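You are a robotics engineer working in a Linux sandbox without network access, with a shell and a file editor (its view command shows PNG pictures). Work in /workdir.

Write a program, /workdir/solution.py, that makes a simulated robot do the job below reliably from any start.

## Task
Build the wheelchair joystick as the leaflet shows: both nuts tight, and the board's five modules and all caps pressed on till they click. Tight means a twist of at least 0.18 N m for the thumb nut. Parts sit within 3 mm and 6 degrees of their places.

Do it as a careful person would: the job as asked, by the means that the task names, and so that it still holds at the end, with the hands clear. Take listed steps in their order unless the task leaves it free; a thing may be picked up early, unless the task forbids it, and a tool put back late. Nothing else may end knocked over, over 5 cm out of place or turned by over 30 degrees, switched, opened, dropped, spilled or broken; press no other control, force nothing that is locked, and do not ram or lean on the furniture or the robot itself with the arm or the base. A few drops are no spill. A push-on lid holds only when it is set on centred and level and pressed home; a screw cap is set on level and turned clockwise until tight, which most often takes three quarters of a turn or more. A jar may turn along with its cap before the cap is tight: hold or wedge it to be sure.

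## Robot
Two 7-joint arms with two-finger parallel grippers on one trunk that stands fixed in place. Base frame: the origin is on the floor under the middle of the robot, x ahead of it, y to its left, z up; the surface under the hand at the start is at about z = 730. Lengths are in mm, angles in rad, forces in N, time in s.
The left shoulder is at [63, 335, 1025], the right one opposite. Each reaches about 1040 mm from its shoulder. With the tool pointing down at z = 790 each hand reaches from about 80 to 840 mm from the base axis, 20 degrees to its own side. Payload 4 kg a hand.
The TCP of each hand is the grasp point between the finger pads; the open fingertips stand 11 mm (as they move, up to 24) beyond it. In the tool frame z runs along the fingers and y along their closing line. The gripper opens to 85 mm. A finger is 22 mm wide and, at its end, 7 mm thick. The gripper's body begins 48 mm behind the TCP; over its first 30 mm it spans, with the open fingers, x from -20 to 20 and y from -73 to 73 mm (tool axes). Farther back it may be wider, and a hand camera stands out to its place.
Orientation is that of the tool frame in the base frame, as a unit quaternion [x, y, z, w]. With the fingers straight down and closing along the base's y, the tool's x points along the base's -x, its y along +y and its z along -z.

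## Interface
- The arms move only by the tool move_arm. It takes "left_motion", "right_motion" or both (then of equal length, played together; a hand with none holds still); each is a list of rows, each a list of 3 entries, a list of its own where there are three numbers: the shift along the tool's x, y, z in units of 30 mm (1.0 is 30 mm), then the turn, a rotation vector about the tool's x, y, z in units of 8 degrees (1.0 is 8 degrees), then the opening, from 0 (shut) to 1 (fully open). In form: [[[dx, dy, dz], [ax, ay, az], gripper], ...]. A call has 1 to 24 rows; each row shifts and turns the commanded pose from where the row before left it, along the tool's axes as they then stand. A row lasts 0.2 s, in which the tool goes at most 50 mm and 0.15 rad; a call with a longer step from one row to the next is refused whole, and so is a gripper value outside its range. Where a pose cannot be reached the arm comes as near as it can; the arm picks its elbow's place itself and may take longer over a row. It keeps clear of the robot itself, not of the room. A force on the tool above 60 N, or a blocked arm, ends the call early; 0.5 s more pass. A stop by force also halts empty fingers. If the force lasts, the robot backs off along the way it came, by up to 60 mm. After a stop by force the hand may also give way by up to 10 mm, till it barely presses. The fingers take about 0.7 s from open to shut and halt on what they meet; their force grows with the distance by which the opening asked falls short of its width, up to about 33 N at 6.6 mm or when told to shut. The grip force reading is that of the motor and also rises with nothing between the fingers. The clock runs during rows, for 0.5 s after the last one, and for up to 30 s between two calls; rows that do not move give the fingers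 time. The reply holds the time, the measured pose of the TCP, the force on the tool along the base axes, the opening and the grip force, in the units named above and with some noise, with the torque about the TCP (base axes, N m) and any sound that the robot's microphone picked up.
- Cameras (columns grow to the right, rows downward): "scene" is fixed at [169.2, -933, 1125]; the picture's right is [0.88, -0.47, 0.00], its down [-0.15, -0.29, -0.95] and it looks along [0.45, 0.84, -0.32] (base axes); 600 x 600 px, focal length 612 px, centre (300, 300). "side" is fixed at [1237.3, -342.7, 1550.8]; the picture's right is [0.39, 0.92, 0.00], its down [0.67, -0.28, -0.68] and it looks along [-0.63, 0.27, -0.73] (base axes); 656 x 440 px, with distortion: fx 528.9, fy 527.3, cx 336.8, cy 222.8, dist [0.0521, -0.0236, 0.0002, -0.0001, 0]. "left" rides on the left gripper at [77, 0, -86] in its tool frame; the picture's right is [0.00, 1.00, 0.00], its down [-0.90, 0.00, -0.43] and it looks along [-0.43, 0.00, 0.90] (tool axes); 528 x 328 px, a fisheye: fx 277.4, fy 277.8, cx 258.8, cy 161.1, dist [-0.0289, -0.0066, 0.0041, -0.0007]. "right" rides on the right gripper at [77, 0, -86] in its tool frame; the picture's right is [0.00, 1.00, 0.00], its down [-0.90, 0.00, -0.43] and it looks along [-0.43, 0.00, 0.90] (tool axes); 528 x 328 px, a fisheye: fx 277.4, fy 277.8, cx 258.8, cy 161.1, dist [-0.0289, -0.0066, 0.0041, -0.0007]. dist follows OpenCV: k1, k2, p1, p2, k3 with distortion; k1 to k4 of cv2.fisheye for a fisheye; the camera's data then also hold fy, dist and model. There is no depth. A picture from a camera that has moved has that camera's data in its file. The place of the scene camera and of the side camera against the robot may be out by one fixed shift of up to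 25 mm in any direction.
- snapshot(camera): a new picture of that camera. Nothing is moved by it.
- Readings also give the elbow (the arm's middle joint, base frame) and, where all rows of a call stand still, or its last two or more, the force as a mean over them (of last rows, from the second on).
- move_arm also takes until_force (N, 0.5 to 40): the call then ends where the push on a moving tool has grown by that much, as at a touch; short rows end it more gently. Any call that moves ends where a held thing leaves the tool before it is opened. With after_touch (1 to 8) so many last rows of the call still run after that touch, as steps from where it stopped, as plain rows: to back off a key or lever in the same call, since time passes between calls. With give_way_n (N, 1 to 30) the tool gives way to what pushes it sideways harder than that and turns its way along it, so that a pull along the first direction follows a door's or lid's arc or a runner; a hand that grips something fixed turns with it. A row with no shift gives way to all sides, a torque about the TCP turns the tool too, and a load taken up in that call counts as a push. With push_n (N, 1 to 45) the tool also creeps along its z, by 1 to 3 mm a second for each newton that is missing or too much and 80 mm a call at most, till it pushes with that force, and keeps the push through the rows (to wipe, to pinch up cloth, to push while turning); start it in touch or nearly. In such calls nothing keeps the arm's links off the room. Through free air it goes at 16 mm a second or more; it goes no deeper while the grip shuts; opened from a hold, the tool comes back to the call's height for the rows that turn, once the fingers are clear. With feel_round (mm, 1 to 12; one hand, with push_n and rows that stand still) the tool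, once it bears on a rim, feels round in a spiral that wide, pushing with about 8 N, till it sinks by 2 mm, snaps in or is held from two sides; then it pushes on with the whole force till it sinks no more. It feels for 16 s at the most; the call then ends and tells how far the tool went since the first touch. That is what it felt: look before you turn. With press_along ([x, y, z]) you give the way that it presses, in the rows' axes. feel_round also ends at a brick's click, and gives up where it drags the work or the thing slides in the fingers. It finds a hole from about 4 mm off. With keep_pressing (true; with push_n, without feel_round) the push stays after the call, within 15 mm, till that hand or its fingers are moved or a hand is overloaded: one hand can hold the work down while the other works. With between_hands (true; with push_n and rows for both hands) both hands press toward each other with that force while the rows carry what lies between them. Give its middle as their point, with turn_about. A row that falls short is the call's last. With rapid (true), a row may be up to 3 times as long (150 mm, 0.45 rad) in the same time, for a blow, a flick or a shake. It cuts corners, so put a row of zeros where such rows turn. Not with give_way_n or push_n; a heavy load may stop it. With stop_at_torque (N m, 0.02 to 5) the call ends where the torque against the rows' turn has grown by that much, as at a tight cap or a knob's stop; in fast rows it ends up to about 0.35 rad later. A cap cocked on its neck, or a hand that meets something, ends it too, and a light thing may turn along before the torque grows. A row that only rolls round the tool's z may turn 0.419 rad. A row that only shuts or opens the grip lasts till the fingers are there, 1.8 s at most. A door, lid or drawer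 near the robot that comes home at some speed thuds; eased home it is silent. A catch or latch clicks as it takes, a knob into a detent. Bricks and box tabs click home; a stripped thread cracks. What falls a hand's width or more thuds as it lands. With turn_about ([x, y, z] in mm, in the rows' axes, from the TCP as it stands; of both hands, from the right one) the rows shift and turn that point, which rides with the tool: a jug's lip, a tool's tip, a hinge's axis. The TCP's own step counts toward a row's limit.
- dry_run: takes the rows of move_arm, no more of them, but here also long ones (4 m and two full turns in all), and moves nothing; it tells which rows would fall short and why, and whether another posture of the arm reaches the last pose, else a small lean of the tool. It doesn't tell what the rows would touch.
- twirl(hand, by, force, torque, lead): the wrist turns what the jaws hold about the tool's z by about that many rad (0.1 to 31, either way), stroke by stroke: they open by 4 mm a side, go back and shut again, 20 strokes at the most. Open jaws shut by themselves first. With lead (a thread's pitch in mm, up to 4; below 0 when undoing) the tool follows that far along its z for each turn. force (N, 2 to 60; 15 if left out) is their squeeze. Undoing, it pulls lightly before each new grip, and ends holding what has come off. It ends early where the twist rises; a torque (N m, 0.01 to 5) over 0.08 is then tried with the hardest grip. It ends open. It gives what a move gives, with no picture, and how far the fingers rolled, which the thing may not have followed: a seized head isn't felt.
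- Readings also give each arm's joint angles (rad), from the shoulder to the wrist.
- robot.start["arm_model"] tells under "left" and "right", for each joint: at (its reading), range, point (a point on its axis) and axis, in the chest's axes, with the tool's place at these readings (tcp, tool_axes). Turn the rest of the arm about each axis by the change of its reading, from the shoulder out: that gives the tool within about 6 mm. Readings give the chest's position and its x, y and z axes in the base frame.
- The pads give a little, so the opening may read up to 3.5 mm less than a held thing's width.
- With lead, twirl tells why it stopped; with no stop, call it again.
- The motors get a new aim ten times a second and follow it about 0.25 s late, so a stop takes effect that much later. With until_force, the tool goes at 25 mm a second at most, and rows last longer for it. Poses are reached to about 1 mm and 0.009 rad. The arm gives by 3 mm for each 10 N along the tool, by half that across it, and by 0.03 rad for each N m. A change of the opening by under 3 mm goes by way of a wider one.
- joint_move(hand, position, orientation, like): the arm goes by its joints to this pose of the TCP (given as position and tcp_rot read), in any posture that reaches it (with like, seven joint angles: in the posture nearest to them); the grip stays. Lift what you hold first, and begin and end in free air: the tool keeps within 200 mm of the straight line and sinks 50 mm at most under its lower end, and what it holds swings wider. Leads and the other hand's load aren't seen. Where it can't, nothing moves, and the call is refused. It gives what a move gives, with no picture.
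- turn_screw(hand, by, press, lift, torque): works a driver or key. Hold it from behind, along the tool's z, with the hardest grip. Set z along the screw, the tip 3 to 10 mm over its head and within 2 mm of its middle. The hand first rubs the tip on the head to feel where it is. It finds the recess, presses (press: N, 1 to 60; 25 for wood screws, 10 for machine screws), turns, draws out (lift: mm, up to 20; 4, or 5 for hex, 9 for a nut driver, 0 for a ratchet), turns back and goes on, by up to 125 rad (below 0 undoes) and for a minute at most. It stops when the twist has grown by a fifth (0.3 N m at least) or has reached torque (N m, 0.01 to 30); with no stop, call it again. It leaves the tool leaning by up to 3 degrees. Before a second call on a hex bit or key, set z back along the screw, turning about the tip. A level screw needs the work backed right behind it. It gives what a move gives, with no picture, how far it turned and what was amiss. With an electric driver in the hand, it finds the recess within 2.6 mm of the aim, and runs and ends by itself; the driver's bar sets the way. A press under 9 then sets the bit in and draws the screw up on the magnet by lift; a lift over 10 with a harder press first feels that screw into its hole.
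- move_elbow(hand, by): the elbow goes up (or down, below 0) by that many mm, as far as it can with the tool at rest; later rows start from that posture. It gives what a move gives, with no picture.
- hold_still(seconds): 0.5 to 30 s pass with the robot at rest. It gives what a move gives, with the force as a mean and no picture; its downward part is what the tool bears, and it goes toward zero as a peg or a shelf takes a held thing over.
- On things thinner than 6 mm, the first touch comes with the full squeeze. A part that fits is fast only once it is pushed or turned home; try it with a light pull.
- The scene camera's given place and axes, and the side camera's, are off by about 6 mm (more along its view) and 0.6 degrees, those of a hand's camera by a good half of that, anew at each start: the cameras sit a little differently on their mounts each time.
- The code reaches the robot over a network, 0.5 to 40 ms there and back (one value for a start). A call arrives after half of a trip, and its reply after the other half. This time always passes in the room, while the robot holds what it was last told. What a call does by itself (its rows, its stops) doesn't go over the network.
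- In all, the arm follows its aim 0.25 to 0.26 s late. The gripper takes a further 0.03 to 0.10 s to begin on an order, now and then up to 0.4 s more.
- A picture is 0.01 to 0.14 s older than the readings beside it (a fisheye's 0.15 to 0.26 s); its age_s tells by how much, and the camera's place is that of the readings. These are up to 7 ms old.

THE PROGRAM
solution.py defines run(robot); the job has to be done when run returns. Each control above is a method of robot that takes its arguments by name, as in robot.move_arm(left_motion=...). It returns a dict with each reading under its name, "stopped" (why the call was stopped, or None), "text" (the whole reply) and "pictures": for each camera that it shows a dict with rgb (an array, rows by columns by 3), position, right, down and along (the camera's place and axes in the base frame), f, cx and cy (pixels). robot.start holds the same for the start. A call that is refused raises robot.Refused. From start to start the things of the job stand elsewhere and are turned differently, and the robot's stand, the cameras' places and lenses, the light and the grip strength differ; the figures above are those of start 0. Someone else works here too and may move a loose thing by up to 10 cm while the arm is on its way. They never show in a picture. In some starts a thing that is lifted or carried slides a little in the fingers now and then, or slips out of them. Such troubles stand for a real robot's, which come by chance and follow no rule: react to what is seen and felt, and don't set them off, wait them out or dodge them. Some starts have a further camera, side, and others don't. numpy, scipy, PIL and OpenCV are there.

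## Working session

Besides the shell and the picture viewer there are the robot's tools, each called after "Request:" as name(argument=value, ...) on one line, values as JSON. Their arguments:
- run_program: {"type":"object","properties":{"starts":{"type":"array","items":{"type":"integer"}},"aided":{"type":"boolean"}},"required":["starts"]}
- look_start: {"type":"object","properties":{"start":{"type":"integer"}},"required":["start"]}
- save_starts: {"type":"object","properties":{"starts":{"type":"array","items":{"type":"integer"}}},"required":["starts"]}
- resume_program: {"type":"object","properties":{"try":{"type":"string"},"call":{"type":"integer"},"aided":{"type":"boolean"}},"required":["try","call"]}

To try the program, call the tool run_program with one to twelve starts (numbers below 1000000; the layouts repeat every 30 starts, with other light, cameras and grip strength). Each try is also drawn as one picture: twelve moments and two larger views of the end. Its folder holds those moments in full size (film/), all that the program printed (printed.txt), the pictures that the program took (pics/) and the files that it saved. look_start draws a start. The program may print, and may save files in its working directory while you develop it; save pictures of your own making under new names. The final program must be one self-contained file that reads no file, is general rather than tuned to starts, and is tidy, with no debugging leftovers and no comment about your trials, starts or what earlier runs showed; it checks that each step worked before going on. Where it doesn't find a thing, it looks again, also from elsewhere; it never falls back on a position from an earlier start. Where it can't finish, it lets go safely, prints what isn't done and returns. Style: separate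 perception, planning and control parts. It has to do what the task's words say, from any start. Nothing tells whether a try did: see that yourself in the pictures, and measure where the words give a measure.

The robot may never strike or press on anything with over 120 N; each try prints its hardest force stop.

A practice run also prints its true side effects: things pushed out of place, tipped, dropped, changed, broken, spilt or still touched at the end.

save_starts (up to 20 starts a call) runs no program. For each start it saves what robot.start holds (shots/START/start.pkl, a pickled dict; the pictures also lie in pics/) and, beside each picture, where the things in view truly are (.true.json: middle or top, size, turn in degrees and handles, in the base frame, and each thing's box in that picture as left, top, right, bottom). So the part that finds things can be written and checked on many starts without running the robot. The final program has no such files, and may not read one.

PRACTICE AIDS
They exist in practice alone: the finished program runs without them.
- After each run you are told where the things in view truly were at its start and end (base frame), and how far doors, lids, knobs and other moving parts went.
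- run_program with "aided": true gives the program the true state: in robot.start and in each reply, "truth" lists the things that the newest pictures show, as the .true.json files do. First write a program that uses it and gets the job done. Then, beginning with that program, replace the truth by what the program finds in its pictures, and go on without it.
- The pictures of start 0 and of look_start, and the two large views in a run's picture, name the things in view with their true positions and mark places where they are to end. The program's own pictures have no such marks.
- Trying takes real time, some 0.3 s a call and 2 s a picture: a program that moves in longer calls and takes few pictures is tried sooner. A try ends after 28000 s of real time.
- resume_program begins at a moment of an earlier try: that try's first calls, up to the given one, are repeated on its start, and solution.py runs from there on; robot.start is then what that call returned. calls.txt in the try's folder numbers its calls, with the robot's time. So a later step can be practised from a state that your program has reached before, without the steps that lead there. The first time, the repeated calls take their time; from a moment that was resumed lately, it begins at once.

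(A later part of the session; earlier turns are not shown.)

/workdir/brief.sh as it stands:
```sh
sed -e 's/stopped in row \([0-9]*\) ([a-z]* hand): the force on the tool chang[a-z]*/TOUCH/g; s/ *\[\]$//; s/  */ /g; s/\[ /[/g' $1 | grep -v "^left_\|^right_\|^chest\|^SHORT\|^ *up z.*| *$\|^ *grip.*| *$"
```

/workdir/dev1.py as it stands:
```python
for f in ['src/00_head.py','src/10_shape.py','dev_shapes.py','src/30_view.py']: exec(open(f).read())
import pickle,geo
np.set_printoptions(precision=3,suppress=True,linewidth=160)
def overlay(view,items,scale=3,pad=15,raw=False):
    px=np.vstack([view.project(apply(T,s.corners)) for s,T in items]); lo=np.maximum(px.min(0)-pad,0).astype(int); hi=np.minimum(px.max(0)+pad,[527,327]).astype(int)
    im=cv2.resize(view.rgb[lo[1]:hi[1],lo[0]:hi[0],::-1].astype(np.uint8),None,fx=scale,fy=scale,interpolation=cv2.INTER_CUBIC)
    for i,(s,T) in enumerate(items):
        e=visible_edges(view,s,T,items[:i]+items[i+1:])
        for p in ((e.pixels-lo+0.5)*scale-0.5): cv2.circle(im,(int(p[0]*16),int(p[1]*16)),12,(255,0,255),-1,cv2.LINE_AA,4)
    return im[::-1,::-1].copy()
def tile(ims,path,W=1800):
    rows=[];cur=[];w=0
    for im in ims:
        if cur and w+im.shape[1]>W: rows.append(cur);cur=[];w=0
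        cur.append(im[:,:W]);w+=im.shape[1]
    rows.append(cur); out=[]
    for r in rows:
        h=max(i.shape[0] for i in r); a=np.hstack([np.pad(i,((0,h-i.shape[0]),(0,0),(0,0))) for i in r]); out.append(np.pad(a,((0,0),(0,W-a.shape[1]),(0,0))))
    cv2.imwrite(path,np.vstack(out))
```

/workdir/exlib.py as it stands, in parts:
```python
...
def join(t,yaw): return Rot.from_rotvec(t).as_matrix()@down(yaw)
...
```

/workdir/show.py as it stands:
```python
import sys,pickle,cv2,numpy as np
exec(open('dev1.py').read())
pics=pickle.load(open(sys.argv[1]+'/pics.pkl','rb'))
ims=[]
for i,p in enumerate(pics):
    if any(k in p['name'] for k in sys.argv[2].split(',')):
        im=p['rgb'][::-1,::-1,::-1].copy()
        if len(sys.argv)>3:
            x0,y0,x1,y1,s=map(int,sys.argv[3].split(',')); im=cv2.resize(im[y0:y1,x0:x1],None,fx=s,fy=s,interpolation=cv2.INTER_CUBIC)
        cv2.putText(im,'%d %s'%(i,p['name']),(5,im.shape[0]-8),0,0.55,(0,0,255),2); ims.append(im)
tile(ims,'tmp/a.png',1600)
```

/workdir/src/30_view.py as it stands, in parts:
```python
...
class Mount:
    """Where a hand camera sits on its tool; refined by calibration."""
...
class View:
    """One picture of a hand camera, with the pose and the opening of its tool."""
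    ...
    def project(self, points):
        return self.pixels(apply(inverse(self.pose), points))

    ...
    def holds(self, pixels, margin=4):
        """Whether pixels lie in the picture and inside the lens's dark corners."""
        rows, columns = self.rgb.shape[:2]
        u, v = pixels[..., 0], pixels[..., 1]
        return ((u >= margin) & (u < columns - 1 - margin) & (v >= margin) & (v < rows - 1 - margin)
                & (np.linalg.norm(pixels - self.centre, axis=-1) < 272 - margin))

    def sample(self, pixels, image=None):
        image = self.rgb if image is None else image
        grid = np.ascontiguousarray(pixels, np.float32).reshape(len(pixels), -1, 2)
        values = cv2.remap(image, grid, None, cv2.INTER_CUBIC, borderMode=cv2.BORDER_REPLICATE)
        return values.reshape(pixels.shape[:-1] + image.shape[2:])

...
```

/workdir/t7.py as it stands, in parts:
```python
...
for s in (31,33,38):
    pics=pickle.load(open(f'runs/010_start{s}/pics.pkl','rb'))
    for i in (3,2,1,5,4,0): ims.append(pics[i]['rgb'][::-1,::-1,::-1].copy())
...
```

```bash
cd /workdir; sh brief.sh runs/011_start131/printed.txt | awk '/^nut/{p=1} /^blue/{p=0} {if(p) print}' | cut -c1-200 | head -90
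```

```text
nut -102 t 273.7
 want 81.5 err [0.2 -0.5]
 touch z 80.6 F [-0.9 -0.5 -0.1] M [-0.03 -0.02 0.02] w 25.0 | TOUCH
 stroke 0 z 75.5 F [0.9 -3.1 -0.5] M [-0.01 0. 0.02] w 25.5 |
 stroke 1 z 75.6 F [0. -0.8 -0.9] M [0.04 0.04 -0.03] w 25.2 |
 stroke 2 z 76.1 F [1.2 -2.8 -0.4] M [0.01 -0.07 -0.02] w 25.9 |
 stroke 3 z 75.3 F [-0.5 -0.1 0. ] M [0.04 0.03 0.04] w 25.3 |
 stroke 4 z 75.0 F [-0.4 -3.7 0.7] M [-0.01 -0.01 0.04] w 25.4 |
 stroke 5 z 75.0 F [-0.7 -2. 0.1] M [0.01 0. 0.01] w 25.8 |
 stroke 6 z 75.3 F [-1.2 -2.6 -0.3] M [-0.05 0.03 0.06] w 25.1 |
 stroke 7 z 75.5 F [0.2 -0.9 0. ] M [0.05 0. -0.05] w 26.3 |
 stroke 8 z 75.4 F [-2. -0.8 0. ] M [0.02 0.03 -0.02] w 25.3 |
 stroke 9 z 76.0 F [-1.9 -1.4 0.4] M [0.02 0. 0.02] w 25.7 |
 stroke 10 z 75.5 F [-0.2 -2.4 0.1] M [-0.02 0.01 0. ] w 25.7 |
 stroke 11 z 75.2 F [-1.1 0.7 -0.7] M [0.02 0.02 -0.02] w 25.1 |
 stroke 12 z 74.7 F [-1.4 -1.2 0.7] M [-0.06 -0.03 0.04] w 26.0 |
 stroke 13 z 74.7 F [-2.5 -1.9 -0.4] M [0.04 0.06 -0.01] w 25.0 |
 stroke 14 z 75.4 F [-2.3 -0.8 0.2] M [0.03 0.02 -0.02] w 25.2 |
 stroke 15 z 75.3 F [-1.3 -1.5 -0.1] M [-0.01 0. 0.01] w 26.2 |
 stroke 16 z 75.3 F [-2.2 -2.6 -0.2] M [0.05 -0.03 0.02] w 25.1 |
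 stroke 17 z 75.0 F [-1.1 -3.2 -0.1] M [0. 0. -0.02] w 26.0 |
 stroke 18 z 74.7 F [-2.4 -3. 0.1] M [-0.03 0. 0.01] w 25.3 |
 stroke 19 z 75.3 F [-2.1 -0.2 -0.5] M [0.05 0.01 -0.02] w 25.7 |
 stroke 20 z 75.0 F [-1. -3.1 0.4] M [-0.07 0.06 -0.03] w 25.5 |
 stroke 21 z 75.8 F [-1.7 2. 0.4] M [0. 0. -0.13] w 25.1 | stopped in row 4 (right hand): the torque grew by the amount
 tight 0.038 z 74.9 F [-2.7 1.6 0. ] M [-0.05 -0.08 0.13] w 25.5 |
dict_keys(['stopped', 'text', 't', 'left_position', 'left_tcp_rot', 'left_wrist_force', 'left_mean force', 'left_wrist_torque', 'left_gripper_width', 'left_grip_force', 'left_joint angles', 'left_elbo
right joints allow a turn about the tool's z of: [4.014, -3.84]
 tight 0.078 z 74.9 F [-2.6 1.8 0.9] M [-0.11 -0.16 0.17] w 25.5 |
 tight 0.116 z 74.9 F [-3.9 0.8 1.4] M [-0.15 -0.13 0.1 ] w 25.5 |
 tight 0.154 z 74.8 F [-3.3 0.2 0.2] M [-0.11 -0.09 0.12] w 25.5 |
 tight 0.192 z 74.8 F [-3.2 0.6 2.1] M [-0.05 0.1 0.28] w 25.5 |
 tight 0.234 z 74.8 F [-2.6 1.8 -0.2] M [0.06 0.21 0.15] w 25.5 |
 tight 0.271 z 74.8 F [-3.3 0.6 1.7] M [-0.01 0.02 0.3 ] w 25.5 |
 tight 0.310 z 74.8 F [-4.2 1. 0.6] M [-0.1 -0.03 0.28] w 25.9 |
 tight 0.351 z 74.8 F [-4. 1.2 0.7] M [-0.15 -0.03 0.22] w 25.9 |
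 tight 0.396 z 74.8 F [-2.2 1.8 -0.7] M [0.07 0.06 0.11] w 25.9 |
 tight 0.436 z 74.9 F [-4.2 0.8 0.2] M [0.01 0.08 0.08] w 25.9 |
 tight 0.474 z 74.9 F [-3.3 2.4 -0.4] M [-0.05 -0.03 0.15] w 25.9 |
 tight 0.522 z 74.8 F [-2.5 2.1 -0.8] M [0.2 0.1 -0.04] w 25.5 |
 tight 0.559 z 74.8 F [-3.3 2.4 -0.1] M [0. 0.04 0.07] w 25.5 |
 tight 0.604 z 74.8 F [-1.7 1.5 -0.2] M [-0.08 -0.06 -0.04] w 25.3 |
 tight 0.637 z 74.8 F [-2.3 1.6 0. ] M [0.17 0.09 0.06] w 25.3 |
 tight 0.674 z 74.8 F [-2.7 2.3 -0.6] M [-0.06 0.05 0.23] w 25.3 |
 tight 0.709 z 74.8 F [-3.5 2.2 0.3] M [-0.03 0.03 0.34] w 25.3 |
 tight 0.747 z 74.8 F [-1.4 2.8 -0.7] M [0.06 0.05 0.35] w 25.6 |
 tight 0.790 z 74.8 F [-3. 2. 0.9] M [0.22 0.12 0.31] w 25.6 |
 tight 0.832 z 74.9 F [-2. 3.4 -0.6] M [-0.05 0.07 0.29] w 25.6 |
 tight 0.868 z 74.8 F [0.4 0.5 -0.2] M [0.07 -0.04 0.36] w 25.6 |
 tight 0.919 z 74.8 F [1.2 -1.2 1.1] M [-0.02 0.03 0.15] w 26.0 |
 tight 0.959 z 74.8 F [0.7 -0.9 -0.4] M [-0.03 0. 0.29] w 26.0 |
 tight 0.999 z 74.8 F [0.7 -1.1 0.5] M [0.13 0.01 0.06] w 26.0 |
 tight 1.039 z 74.8 F [2.7 1.6 0.4] M [-0.01 -0.06 0.19] w 26.0 |
 tight 1.075 z 74.7 F [-0.4 -0.6 0.1] M [0.14 -0.05 0.11] w 26.0 |
 tight -5.162 z 74.7 F [0.5 -1. -0.4] M [-0.03 0.09 -0.09] w 25.7 |
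 tight -5.118 z 74.8 F [-0.9 -1.3 0.2] M [0.1 0.05 -0.06] w 25.7 |
 tight -5.080 z 74.8 F [0. -1.5 -1. ] M [0.1 0.01 -0.02] w 25.1 |
 tight -5.046 z 74.9 F [0.7 0.3 -1.5] M [-0.14 -0.03 0.14] w 25.1 |
 tight -5.010 z 74.9 F [0.6 0.2 -0.9] M [-0.17 0.06 0.21] w 25.1 |
 tight -4.970 z 75.0 F [-0.2 1.1 -2.8] M [-0.07 -0.01 0.27] w 25.1 |
 tight -4.932 z 75.0 F [-1.4 1.6 -0.5] M [0.1 0.03 0.4 ] w 25.8 |
 tight -4.891 z 75.0 F [-0.3 1.7 -2.3] M [-0.1 0.01 0.36] w 25.8 |
 tight -4.851 z 75.1 F [0. 0.1 -2.7] M [0.13 -0.14 0.26] w 25.8 |
 tight -4.812 z 75.2 F [0.6 0.8 -3.3] M [0.11 -0.13 0.18] w 25.9 |
 tight -4.771 z 75.2 F [-3.3 -0.7 -0.9] M [0.11 -0.02 0.22] w 25.9 |
 tight -4.726 z 75.1 F [-0.9 1.1 -3.2] M [-0.11 0.05 0.2 ] w 25.9 |
 tight -4.689 z 75.2 F [-0.5 -0.9 -0.1] M [-0.04 0.06 0.14] w 25.9 |
 tight -4.647 z 75.2 F [0. -0.8 0.3] M [-0.01 0.02 0.16] w 25.9 |
 tight -4.605 z 75.3 F [0.3 0.2 -2.6] M [0.13 -0.09 0.05] w 25.4 |
 tight -4.564 z 75.5 F [-0.4 0. -2.3] M [-0.05 0.01 0.1 ] w 25.4 |
 tight -4.526 z 75.6 F [-0.5 -0.6 -0.9] M [-0.18 0.15 -0.07] w 25.0 |
 tight -4.483 z 75.6 F [-1. -0.4 1.3] M [-0.03 -0.04 0.06] w 25.0 |
 open z 75.0 F [-0.5 -0.2 0.1] M [0.02 -0.02 -0.04] w 34.6 |
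 -> thumb nut [-102.3 -0. 48. ] -66 tilt 0 base [442.0, 78.0, 760.0] 9.0 stick 0
```

```bash
cd /workdir; sh brief.sh runs/011_start71/printed.txt | awk '/^joystick cover/{p=1} /^goalpost/{p=0} {if(p) print}' | grep -v "^t:\|^right\|^dict" | sed -e 's/ M \[[^ ]* [^ ]* / M[/' | awk '!/stroke [1-9]/ || /stopped/' | awk '!/ pull / || /heard/' | cut -c1-130 | head -130
```

```text
joystick cover t 256.5
 want 49.2 err [0.6 0.9]
 coarse z 67.0 F [0.3 0.4 -1.2] M[-0.03] w 60.0 | TOUCH
 open z 67.0 F [-0.1 0.9 -0.4] M[-0.02] w 66.6 |
 -> joystick cover [0.2 1. 10. ] 1 tilt 4 base [443.0, 79.0, 760.0] 10.0 stick 0
nut 102 t 282.0
 want 81.5 err [-0.2 0.9]
 touch z 89.8 F [-1. -1. 0.6] M[-0.03] w 25.0 | TOUCH
 stroke 0 z 90.0 F [1.3 -0.3 1.4] M[0. ] w 25.9 | stopped in row 3 (right hand): the torque grew by the amount
 tight 0.032 z 88.7 F [0.3 1.4 17. ] M[0.14] w 25.5 |
 tight 0.069 z 88.5 F [1.2 -0.5 17.3] M[0.18] w 25.5 |
 tight 0.108 z 88.5 F [0.3 -1.9 19.4] M[0.18] w 25.5 |
 tight 0.155 z 88.5 F [0.7 -0.7 17.7] M[0.21] w 25.5 |
 tight 0.191 z 88.5 F [0.5 -2.1 17.4] M[0.21] w 25.5 |
 tight 0.230 z 88.5 F [-0.1 -1.5 18.3] M[0.2 ] w 25.5 |
 tight 0.276 z 88.6 F [0.1 -1.6 17.8] M[0.14] w 25.5 |
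 tight 0.314 z 88.6 F [1.5 -1.5 18.2] M[0.17] w 25.5 |
 tight 0.356 z 88.7 F [-0.7 -2.5 18.3] M[0.18] w 25.5 |
 tight 0.394 z 88.7 F [1.7 -1.8 18.9] M[0.26] w 25.5 |
 tight 0.431 z 88.7 F [0.3 -0.3 19.1] M[0.2 ] w 25.5 |
 tight 0.471 z 88.6 F [3.5 0.5 18.6] M[0.2 ] w 25.5 |
 tight 0.513 z 88.6 F [2.5 1. 18.6] M[0.2 ] w 25.5 |
 tight 0.555 z 88.6 F [3.9 1.9 17.3] M[0.15] w 25.5 |
 tight 0.596 z 88.5 F [2.7 0.5 17.1] M[0.09] w 25.5 |
 tight 0.631 z 88.5 F [1.5 1.1 17.5] M[0.2 ] w 25.5 |
 tight 0.674 z 88.5 F [1.8 0.5 16.5] M[0.17] w 25.5 |
 tight 0.711 z 88.5 F [1.2 -0.5 16.9] M[0.16] w 25.5 |
 tight 0.751 z 88.5 F [1.5 -0.6 17.4] M[0.21] w 25.5 |
 tight 0.794 z 88.5 F [1.7 1.2 17. ] M[0.19] w 25.5 |
 tight 0.832 z 88.5 F [0.5 0.3 18. ] M[0.18] w 25.5 |
 tight 0.870 z 88.5 F [-0.5 -0.4 16.7] M[0.21] w 25.5 |
 tight 0.908 z 88.5 F [1.8 1.1 18.9] M[0.25] w 25.5 |
 tight 0.948 z 88.5 F [1.4 0.7 16.2] M[0.16] w 25.5 |
 tight 0.991 z 88.5 F [1. -0.3 18.3] M[0.21] w 25.5 |
 tight 1.031 z 88.5 F [0.8 0.2 18.3] M[0.26] w 25.5 |
 tight -5.211 z 88.5 F [2. 0. 17.4] M[0.22] w 25.5 |
 tight -5.173 z 88.5 F [1.6 0.2 18.2] M[0.17] w 25.5 |
 tight -5.135 z 88.5 F [0. -1.8 18.7] M[0.2 ] w 25.5 |
 tight -5.093 z 88.5 F [0.3 -1.6 18.5] M[0.19] w 25.5 |
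 tight -5.054 z 88.5 F [0.2 -1.3 19.3] M[0.2 ] w 25.5 |
 tight -5.014 z 88.5 F [3.4 0.1 17.1] M[0.19] w 25.5 |
 tight -4.966 z 88.5 F [2.3 -0.5 16.1] M[0.17] w 25.5 |
 tight -4.930 z 88.8 F [-0.1 -0.8 17.8] M[0.18] w 25.5 |
 tight -4.893 z 88.8 F [1.8 1.1 16.9] M[0.21] w 25.5 |
 tight -4.855 z 88.8 F [2.5 2.3 17. ] M[0.15] w 25.5 |
 tight -4.812 z 88.8 F [0.1 -1.2 17.1] M[0.19] w 25.5 |
 tight -4.775 z 88.8 F [1.4 0.9 16.9] M[0.16] w 25.5 |
 tight -4.734 z 88.8 F [2.7 -0.3 16.7] M[0.22] w 25.5 |
 tight -4.689 z 88.8 F [1.6 -0.8 16.8] M[0.22] w 25.5 |
 tight -4.653 z 88.7 F [0. -1.1 18.6] M[0.2 ] w 25.5 |
 tight -4.612 z 88.7 F [-1.9 -1.7 17.7] M[0.17] w 25.5 |
 tight -4.576 z 88.7 F [0.8 -1.1 18.8] M[0.19] w 25.5 |
 tight -4.534 z 88.6 F [1.5 -1.3 18.5] M[0.2 ] w 25.5 |
 tight -4.493 z 88.6 F [1.1 -0.5 17.2] M[0.21] w 25.5 |
 open z 89.7 F [0.1 -0.2 -0.6] M[0.03] w 34.6 |
 -> thumb nut [104.3 4. 64. ] 26 tilt 4 base [443.0, 78.0, 760.0] 10.0 stick 0
nut -102 t 372.0
 want 81.5 err [0.1 0.1]
 touch z 87.9 F [0.8 0.5 -0.2] M[-0.01] w 25.2 | TOUCH
 stroke 0 z 76.4 F [-0.2 1.1 1.6] M[0.02] w 25.2 |
 tight 0.034 z 74.8 F [3.7 -0.8 0.2] M[0. ] w 7.0 |
 tight 0.075 z 74.8 F [1.7 -1.6 -0.6] M[0.04] w 7.0 |
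 tight 0.115 z 74.8 F [3.7 -1.7 -2.3] M[0.05] w 7.0 |
 tight 0.155 z 74.8 F [2.6 -0.8 -0.3] M[0.1 ] w 7.0 |
 tight 0.192 z 74.8 F [2.4 -1.7 -0.4] M[0.11] w 7.5 |
 tight 0.232 z 74.8 F [2.9 -1.8 0.2] M[0.11] w 7.5 |
 tight 0.276 z 74.8 F [2.1 -0.6 0.1] M[0.05] w 7.5 |
 tight 0.310 z 74.8 F [2.8 -2.3 0. ] M[0.1 ] w 7.5 |
 tight 0.357 z 74.9 F [3.7 -2.8 0.7] M[0.04] w 7.5 |
 tight 0.391 z 74.9 F [2.8 -0.3 0.1] M[0.05] w 7.5 |
 tight 0.438 z 74.9 F [2.2 0.1 0.6] M[0.04] w 7.5 |
 tight 0.479 z 75.0 F [4.2 -0.6 0.3] M[0.06] w 7.5 |
 tight 0.517 z 75.0 F [4.2 -0.8 -0.1] M[0.01] w 7.5 |
 tight 0.556 z 75.0 F [3.1 -1.9 0. ] M[0.01] w 7.7 |
 tight 0.591 z 75.0 F [1.5 -2.5 -0.6] M[0.05] w 7.7 |
 tight 0.637 z 75.0 F [2.5 -0.8 -0.1] M[0.1 ] w 7.7 |
 tight 0.671 z 74.9 F [4.3 -0.5 -0.4] M[0.05] w 7.7 |
 tight 0.716 z 74.9 F [3.1 -2.4 0.3] M[0.12] w 7.2 |
 tight 0.753 z 74.9 F [2.6 -3.1 0. ] M[0.1 ] w 7.2 |
 tight 0.791 z 74.9 F [1.2 -3.1 0. ] M[0.1 ] w 7.2 |
 tight 0.829 z 74.9 F [0.3 -1.8 0.6] M[0.09] w 7.2 |
 tight 0.875 z 74.9 F [1. -1.2 0.5] M[0.04] w 7.2 |
 tight 0.912 z 74.9 F [1.8 -3.4 -0.1] M[0.04] w 7.2 |
 tight 0.960 z 75.0 F [3.4 -3. -0.5] M[0.04] w 7.2 |
 tight 0.994 z 75.0 F [2.5 -0.5 -0.7] M[0.03] w 7.2 |
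 tight 1.034 z 75.0 F [2.8 -1.7 0. ] M[0.01] w 7.2 |
 tight -5.205 z 75.0 F [2.8 -0.7 0.3] M[0. ] w 7.5 |
 tight -5.171 z 75.0 F [2.4 -2.1 -0.9] M[0.01] w 7.5 |
 tight -5.131 z 75.0 F [3. 0.2 -0.3] M[0.06] w 7.5 |
 tight -5.093 z 74.7 F [1.4 -2.6 0.3] M[0.06] w 7.5 |
 tight -5.049 z 74.8 F [0.2 -1.3 -0.3] M[0.01] w 7.5 |
 tight -5.009 z 74.9 F [-0.5 -1.9 0.9] M[0.02] w 7.5 |
 tight -4.969 z 74.9 F [0. -3. 0.6] M[0.1 ] w 7.5 |
 tight -4.936 z 74.9 F [-0.6 -3.1 0.1] M[0.08] w 7.5 |
 tight -4.892 z 74.9 F [-0.7 -2.8 0.4] M[0.06] w 7.5 |
 tight -4.854 z 74.9 F [-0.5 -2.7 2.4] M[0.01] w 7.5 |
 tight -4.811 z 74.9 F [2.4 -2.1 2.4] M[0.03] w 7.5 |
 tight -4.770 z 74.9 F [0.1 -2.8 3.4] M[0.01] w 7.5 |
 tight -4.726 z 74.9 F [0.8 -2.9 3.5] M[0. ] w 7.5 |
 tight -4.687 z 74.8 F [-1.4 -1.7 2.2] M[0.01] w 7.5 |
 tight -4.648 z 74.8 F [-3.3 1.1 0.8] M[0.02] w 7.5 |
 tight -4.608 z 74.8 F [0.4 -0.4 -0.4] M[0.03] w 7.5 |
 tight -4.570 z 74.8 F [-0.1 -0.7 0.4] M[0.05] w 7.5 |
 tight -4.530 z 74.8 F [0.7 -2.1 0.5] M[0.03] w 7.7 |
 tight -4.492 z 74.8 F [0.3 0.1 0.1] M[0.04] w 7.7 |
 open z 74.8 F [0.4 -0.3 -0.4] M[0.01] w 34.1 |
 -> thumb nut [103.5 5.1 64. ] 28 tilt 4 base [442.0, 78.0, 760.0] 10.0 stick 0
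blue t 641.4
not in truth
 want 74.5 err [-0.5 0.5]
 touch z 91.5 F [0.4 0.8 2.1] M[0. ] w 17.9 | TOUCH
 push 4 z 91.4 F [-0.8 -0.7 4.6] M[0. ] w 17.9 |
 push 6 z 91.3 F [-0.6 0.3 5.3] M[0.03] w 17.9 |
 push 8 z 91.0 F [-1. -1.7 8.8] M[0.02] w 17.9 |
 push 10 z 91.0 F [-1.6 -0.6 8.6] M[-0.03] w 17.9 |
 push 12 z 90.9 F [-1.1 -1.5 11.7] M[0. ] w 17.9 |
 push 15 z 90.6 F [-1.7 -2.4 14.5] M[0.02] w 17.9 |
 push 20 z 88.6 F [1.3 -1.6 18.5] M[0. ] w 17.8 |
 open z 88.7 F [0. 1.2 0.3] M[0. ] w 21.9 |
green t 673.5
not in truth
 want 74.5 err [2.7 2.3]
 touch z 94.3 F [0.4 -0.3 3.1] M[0.05] w 18.0 | TOUCH
 push 4 z 93.9 F [-0.4 -0.1 3.9] M[0.01] w 18.0 |
 push 6 z 93.8 F [0.5 0.2 4.6] M[0. ] w 17.6 |
 push 8 z 93.7 F [-0.9 0.6 7.7] M[-0.02] w 17.6 |
 push 10 z 93.7 F [0.7 -0.6 9. ] M[0.01] w 17.6 |
 push 12 z 93.6 F [-1.1 -0.9 12.2] M[0. ] w 17.6 |
 push 15 z 93.6 F [-1. -1.8 15.6] M[0.02] w 17.6 |
 push 20 z 90.9 F [-0.3 0.3 16.9] M[0. ] w 18.1 |
```

```bash
cd /workdir; for s in 101 131; do echo == $s; sh brief.sh runs/011_start$s/printed.txt | awk 'BEGIN{p=1} /^nut/{p=0} /^blue/{p=1} /^gaiter ring/{p=0} {if(p) print}' | sed -e 's/ M \[[^]]*\]//; s/ tilt \([0-9]*\) base.*stick/ tilt \1 stick/; s/the [a-z]* tool went since the first touch//; s/stopped in row . ([a-z]* hand)//' | awk '!/ push / || /heard/' | grep -v " open \| hold " | cut -c1-140; done
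```

```text
== 101
stick unit t 0.0
 want 65.3 err [0.5 2. ]
 touch z 73.6 F [0.9 0.2 0. ] w 10.0 | TOUCH
 seek z 65.4 F [-1.1 0.3 5.8] w 10.0 |
 err [1.6 0.6] [-0.1 -0.2 -0.1]
 -> stick unit [-54.7 0.5 10. ] 90 tilt 0 stick 0
centring cone t 32.9
 want 56.7 err [1.1 0. ]
 coarse z 68.9 F [0.3 -0.5 0. ] w 23.5 |
 touch z 58.0 F [0.4 0.3 0.4] w 23.5 | TOUCH
 -> centring cone [-54.9 -0.5 32. ] 180 tilt 0 stick 0
circuit board t 59.1
 want 34.6 err [1.3 0.8]
 touch z 34.9 F [-1.2 0.1 -0.1] w 46.2 | TOUCH
 -> circuit board [32.6 0.4 18. ] 0 tilt 0 stick 0
buzzer t 82.7
 want 54.1 err [0.8 1.2]
 touch z 58.6 F [0. 0.9 1. ] w 20.1 | TOUCH
 seek z 54.8 F [-1.5 0.4 4.9] w 20.1 | ['heard: snap']
 err [1.1 -0.1] [-0.3 -0.1 0. ]
 -> buzzer [48.7 -0.5 21. ] 0 tilt 0 stick 0
plug-in fuse t 118.0
 want 53.9 err [0.8 0.7]
 touch z 54.9 F [0.1 0.1 -0.4] w 20.7 | TOUCH ['heard: snap']
 -> plug-in fuse [68.1 0.2 21. ] 0 tilt 0 stick 0
radio module t 149.5
 want 56.8 err [0.6 1. ]
 touch z 62.5 F [-0.1 0.3 -0.2] w 17.9 | TOUCH
 seek z 62.2 F [-0.3 0.5 5.7] w 17.9 |
 err [3. 1.1] [-0.1 -0.2 -0.1]
 seek z 62.3 F [1.1 -0.5 4.5] w 17.9 |
 err [3. 0.8] [-0.1 -0.3 -0.1]
 seek z 62.2 F [-0.6 -0.1 7. ] w 17.9 |
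 err [3.2 0.7] [-0.1 -0.2 -0.1]
 -> radio module [82.2 -0.3 23. ] 0 tilt 40 stick 0
relay t 194.8
 want 56.5 err [2.1 0.9]
 touch z 61.9 F [0. 0.3 0.8] w 23.9 | TOUCH
 seek z 61.7 F [-0.1 0.4 5.3] w 23.9 |
 err [2.6 0.9] [-0.2 0.3 -0.4]
 seek z 61.8 F [-0.7 0.9 6.6] w 23.9 |
 err [2.7 0.8] [-0.2 0.3 -0.4]
 seek z 61.8 F [-1. 0.3 5.7] w 23.9 |
 err [2.9 0.8] [-0.2 0.3 -0.4]
 -> relay [16.3 0.2 21. ] 179 tilt 58 stick 0
joystick cover t 236.4
 want 44.4 err [2.1 0.2]
 coarse z 61.7 F [0. 0.6 -0.3] w 60.0 | TOUCH
 seek z 44.9 F [-1.8 -0.2 6.6] w 60.0 |
 err [0.9 0.8] [-0. 0.1 0.3]
 -> joystick cover [1. -0.2 10. ] 0 tilt 0 stick 0
blue t 265.5
not in truth
 want 74.5 err [0.8 0.8]
 touch z 76.3 F [0.1 -0.8 0.2] w 17.5 | TOUCH
 push 10 z 75.3 F [-0.9 -1.8 9.1] w 17.5 | ['heard: snap']
green t 296.9
not in truth
 want 74.5 err [1.5 1.5]
 touch z 79.4 F [0.5 -0.5 0.7] w 17.6 | TOUCH
 seek z 78.9 F [-0.2 0.5 5.3] w 17.6 |
 err [3. 1.6] [-0.1 -0. 0.2]
 seek z 78.9 F [-0.4 -0.1 5.7] w 17.6 |
 err [3.3 1.6] [-0.1 -0.1 0.2]
 seek z 78.9 F [-0.1 0.4 5.6] w 17.6 |
 err [3.3 1.6] [-0.1 -0. 0.2]
stick gaiter t 339.2
 want 71.0 err [1. 1.7]
 coarse z 104.5 F [-0.5 0.1 0.4] w 36.2 | TOUCH
 seek z 77.0 F [1.7 0. 0.4] w 36.2 |
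 err [-1.6 0.4] [-0.1 -0. 0.1]
 seek z 73.8 F [1. -1. 5.4] w 36.2 |
 err [-1.1 0.7] [0.2 0.1 0.1]
 seek z 73.8 F [1.1 -0.8 6.3] w 36.2 |
 err [-1.1 0.7] [0.2 0.1 0.1]
 -> stick gaiter [-56.7 0.9 48. ] 180 tilt 0 stick 0
== 131
stick unit t 0.0
 want 64.6 err [1.6 2.4]
 touch z 73.9 F [0. 0.5 1.4] w 9.7 | TOUCH
 seek z 64.9 F [-0.2 0.3 1.1] w 9.7 | : it sank and bears again, or is [': [-2.8, -1.8, -9.0]']
 err [-1.2 0.8] [0.2 0.3 0.2]
 -> stick unit [-55.6 1.7 10. ] 90 tilt 0 stick 0
centring cone t 34.5
 want 57.6 err [2. 2.6]
 coarse z 106.9 F [-1.3 0. 0.4] w 23.6 | TOUCH
 seek z 59.3 F [0.3 1.4 0.3] w 23.6 | : it sank and bears again, or i [': [-3.2, -0.9, 0.4]']
 err [-1.7 1.5] [0. 1.1 0.8]
 -> centring cone [-55.6 1.7 32. ] 179 tilt 0 stick 0
circuit board t 67.5
 want 37.1 err [1. 2.7]
 touch z 44.6 F [0. -0.9 0.1] w 46.1 | TOUCH
 seek z 37.2 F [-0.4 -1.5 0.5] w 46.1 | : it sank and bears again, or is [': [0.1, -1.1, -7.1]']
 err [1.4 0.7] [0.1 -0.4 0.3]
 -> circuit board [32.7 1.3 18. ] 0 tilt 0 stick 0
buzzer t 92.8
 want 54.0 err [2.6 2.3]
 touch z 58.1 F [0. -0.8 0.6] w 20.1 | TOUCH
 seek z 54.6 F [0.4 -0.8 0.3] w 20.1 | : it sank and bears again, or is [': [-0.1, -0.4, -0.7]', 'heard: snap']
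 err [1.9 0.5] [-0.3 -0.1 -0.1]
 -> buzzer [47.8 0.7 21. ] 0 tilt 0 stick 0
plug-in fuse t 127.9
 want 55.8 err [2.3 2.2]
 touch z 59.2 F [-0.9 -1.2 -1.6] w 20.8 | TOUCH
 seek z 56.3 F [-0.4 -0.7 0.4] w 20.8 | : it sank and bears again, or is [': [-0.6, -0.5, -0.6]', 'heard: snap']
 err [1.1 0.4] [-0.4 0.1 0.2]
 -> plug-in fuse [69.2 1. 21. ] 0 tilt 0 stick 0
radio module t 161.2
 want 54.8 err [1.7 2.1]
 touch z 61.7 F [-0.4 -1.5 0.8] w 18.1 | TOUCH
 seek z 55.5 F [0.3 -1.4 0. ] w 18.1 | : it sank and bears again, or is [': [-0.2, -1.0, -0.7]', 'heard: snap']
 err [0.9 0.5] [-0.4 0.4 -0. ]
 -> radio module [85.2 -0.8 21. ] 0 tilt 0 stick 0
relay t 199.4
 want 55.3 err [2.4 2.8]
 touch z 60.8 F [-0.9 0.4 -0.3] w 24.1 | TOUCH
 seek z 56.0 F [0.5 -0.5 0.8] w 24.1 | : it sank and bears again, or is [': [-3.0, -1.0, -4.4]', 'heard: snap']
 err [-0.6 0.5] [0.1 -0.2 0.3]
 -> relay [20.2 -0.5 21. ] 180 tilt 0 stick 0
joystick cover t 237.9
 want 48.3 err [2.4 1.8]
 coarse z 65.2 F [-0.7 -0.2 0.2] w 59.9 | TOUCH
 seek z 57.7 F [0.1 -0.7 0.7] w 59.9 | : it sank and bears again, or is [': [-1.4, -0.6, -7.5]']
 err [-0.1 0.8] [-0.3 -3.7 -0.3]
 seek z 48.8 F [-0.2 0.3 -0.6] w 59.9 | : it sank and bears again, or is [': [1.4, -2.5, -9.0]']
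 err [1.4 -2.2] [-0.1 0.8 0.5]
 -> joystick cover [0.8 -1.2 10. ] 0 tilt 0 stick 0
blue t 466.5
not in truth
 want 74.5 err [3. 2.1]
 touch z 81.2 F [0.2 -0.5 0.4] w 18.1 | TOUCH
 seek z 74.5 F [1.4 0.1 0.5] w 18.1 | : it sank and bears again, or i [': [-2.4, -4.1, -6.6]', 'heard: snap']
 err [1.2 -0.5] [-0.1 -0.1 0.1]
green t 505.4
not in truth
 want 74.5 err [2.5 1.9]
 touch z 81.2 F [0.6 -0.3 0.4] w 17.7 | TOUCH
 seek z 75.3 F [0.2 0.7 1.5] w 17.7 | : it sank and bears again, or i [': [-2.9, -2.0, -5.3]']
 err [0.7 -1.2] [0.2 0.2 0.1]
 push 12 z 74.3 F [-3.4 -3.2 11.4] w 17.7 | ['heard: snap']
stick gaiter t 540.7
 want 71.0 err [2.7 2.1]
 coarse z 104.9 F [0.3 -1.2 -0.1] w 36.4 | TOUCH
 seek z 74.1 F [0.4 0.1 -0.4] w 36.4 | : it sank and bears again, or i [': [-0.2, -0.4, -30.6]']
 err [1.5 1.2] [0.2 -0.4 -0.1]
 seek z 74.3 F [-8.8 -1.4 8. ] w 36.4 | [': [0.9, 2.3, -0.1]']
 err [2.5 3.6] [0.1 -0.7 -0.3]
 seek z 73.9 F [-2.9 -6.4 10.9] w 36.4 | [': [-6.1, -3.1, -0.2]']
 err [-3.5 0.6] [0. -0.3 1.5]
 -> stick gaiter [-56.4 1.8 48. ] 178 tilt 0 stick 0
```

```bash
cd /workdir
cat > t8.py <<'E'
exec(open('dev1.py').read())
for s in range(30,42):
    pics=pickle.load(open(f'runs/010_start{s}/pics.pkl','rb')); out=[]
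    for i in (3,2,1,5,4,0):
        p=pics[i]; v=View(p,p['tcp'],p['width'],Mount())
        X,Y=np.meshgrid(np.arange(420,700,10.),np.arange(-480,480,10.)); px=v.project(np.c_[X.ravel(),Y.ravel(),X.ravel()*0+730]); px=px[v.holds(px)&(px[:,1]<200)]
        c=np.median(v.sample(px),0); out.append('%3d %.2f %.2f'%(c[1],c[0]/c[1],c[2]/c[1]))
    print(s,' | '.join(out))
pics=pickle.load(open('runs/009_start11/pics.pkl','rb'))
print([(p['hand'][0],)+tuple(np.median(p['rgb'][:200,60:470].reshape(-1,3),0).astype(int)) for p in pics[::3]].__str__().replace('np.int64',''))
E
python3 t8.py; python3 show.py runs/011_start71 "display,radio"
```

```text
30 207 0.99 0.94 | 214 0.99 0.93 | 194 0.98 0.93 | 204 1.03 0.88 | 207 1.03 0.88 | 201 1.03 0.88
31 199 1.05 0.89 | 196 1.04 0.89 | 199 1.05 0.89 | 208 1.05 0.89 | 210 1.05 0.89 | 200 1.05 0.89
32 239 1.05 0.92 | 211 1.06 0.91 | 210 1.05 0.91 | 207 1.02 0.89 | 217 1.02 0.88 | 207 1.03 0.88
33 247 1.03 0.89 | 224 1.04 0.88 | 213 1.04 0.88 | 216 1.03 0.88 | 229 1.03 0.88 | 248 1.02 0.88
34 182 1.05 0.90 | 199 1.05 0.90 | 196 1.05 0.90 | 203 1.02 0.91 | 197 1.02 0.92 | 180 1.03 0.91
35 210 0.99 0.96 | 187 0.99 0.96 | 208 0.99 0.96 | 206 0.99 0.94 | 179 1.00 0.94 | 203 1.00 0.94
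36 179 1.00 0.90 | 166 1.01 0.89 | 157 1.00 0.89 | 203 1.06 0.88 | 205 1.05 0.88 | 220 1.06 0.88
37 187 1.07 0.88 | 168 1.08 0.88 | 172 1.08 0.88 | 202 1.09 0.85 | 203 1.09 0.85 | 203 1.10 0.85
38 233 1.04 0.87 | 193 1.04 0.87 | 193 1.04 0.88 | 198 1.04 0.87 | 199 1.04 0.87 | 215 1.04 0.87
39 202 1.01 0.93 | 216 1.01 0.93 | 190 1.01 0.93 | 227 1.00 0.94 | 239 1.00 0.94 | 237 1.00 0.94
40 208 1.12 0.84 | 198 1.12 0.84 | 209 1.12 0.84 | 216 1.09 0.84 | 218 1.10 0.84 | 206 1.10 0.84
41 200 1.04 0.88 | 200 1.03 0.88 | 217 1.04 0.88 | 185 1.05 0.87 | 192 1.06 0.87 | 195 1.06 0.87
[('l', (224), (222), (204)), ('l', (212), (209), (190)), ('l', (215), (210), (191)), ('r', (190), (185), (170)), ('l', (202), (198), (177)), ('l', (218), (213), (193)), ('l', (205), (201), (181)), ('l', (208), (203), (183)), ('l', (236), (231), (209)), ('l', (221), (217), (195)), ('l', (211), (206), (185)), ('l', (227), (221), (199)), ('l', (215), (210), (189)), ('l', (212), (207), (186)), ('r', (217), (210), (188)), ('r', (221), (214), (192)), ('r', (226), (219), (196)), ('r', (212), (205), (184))]
```

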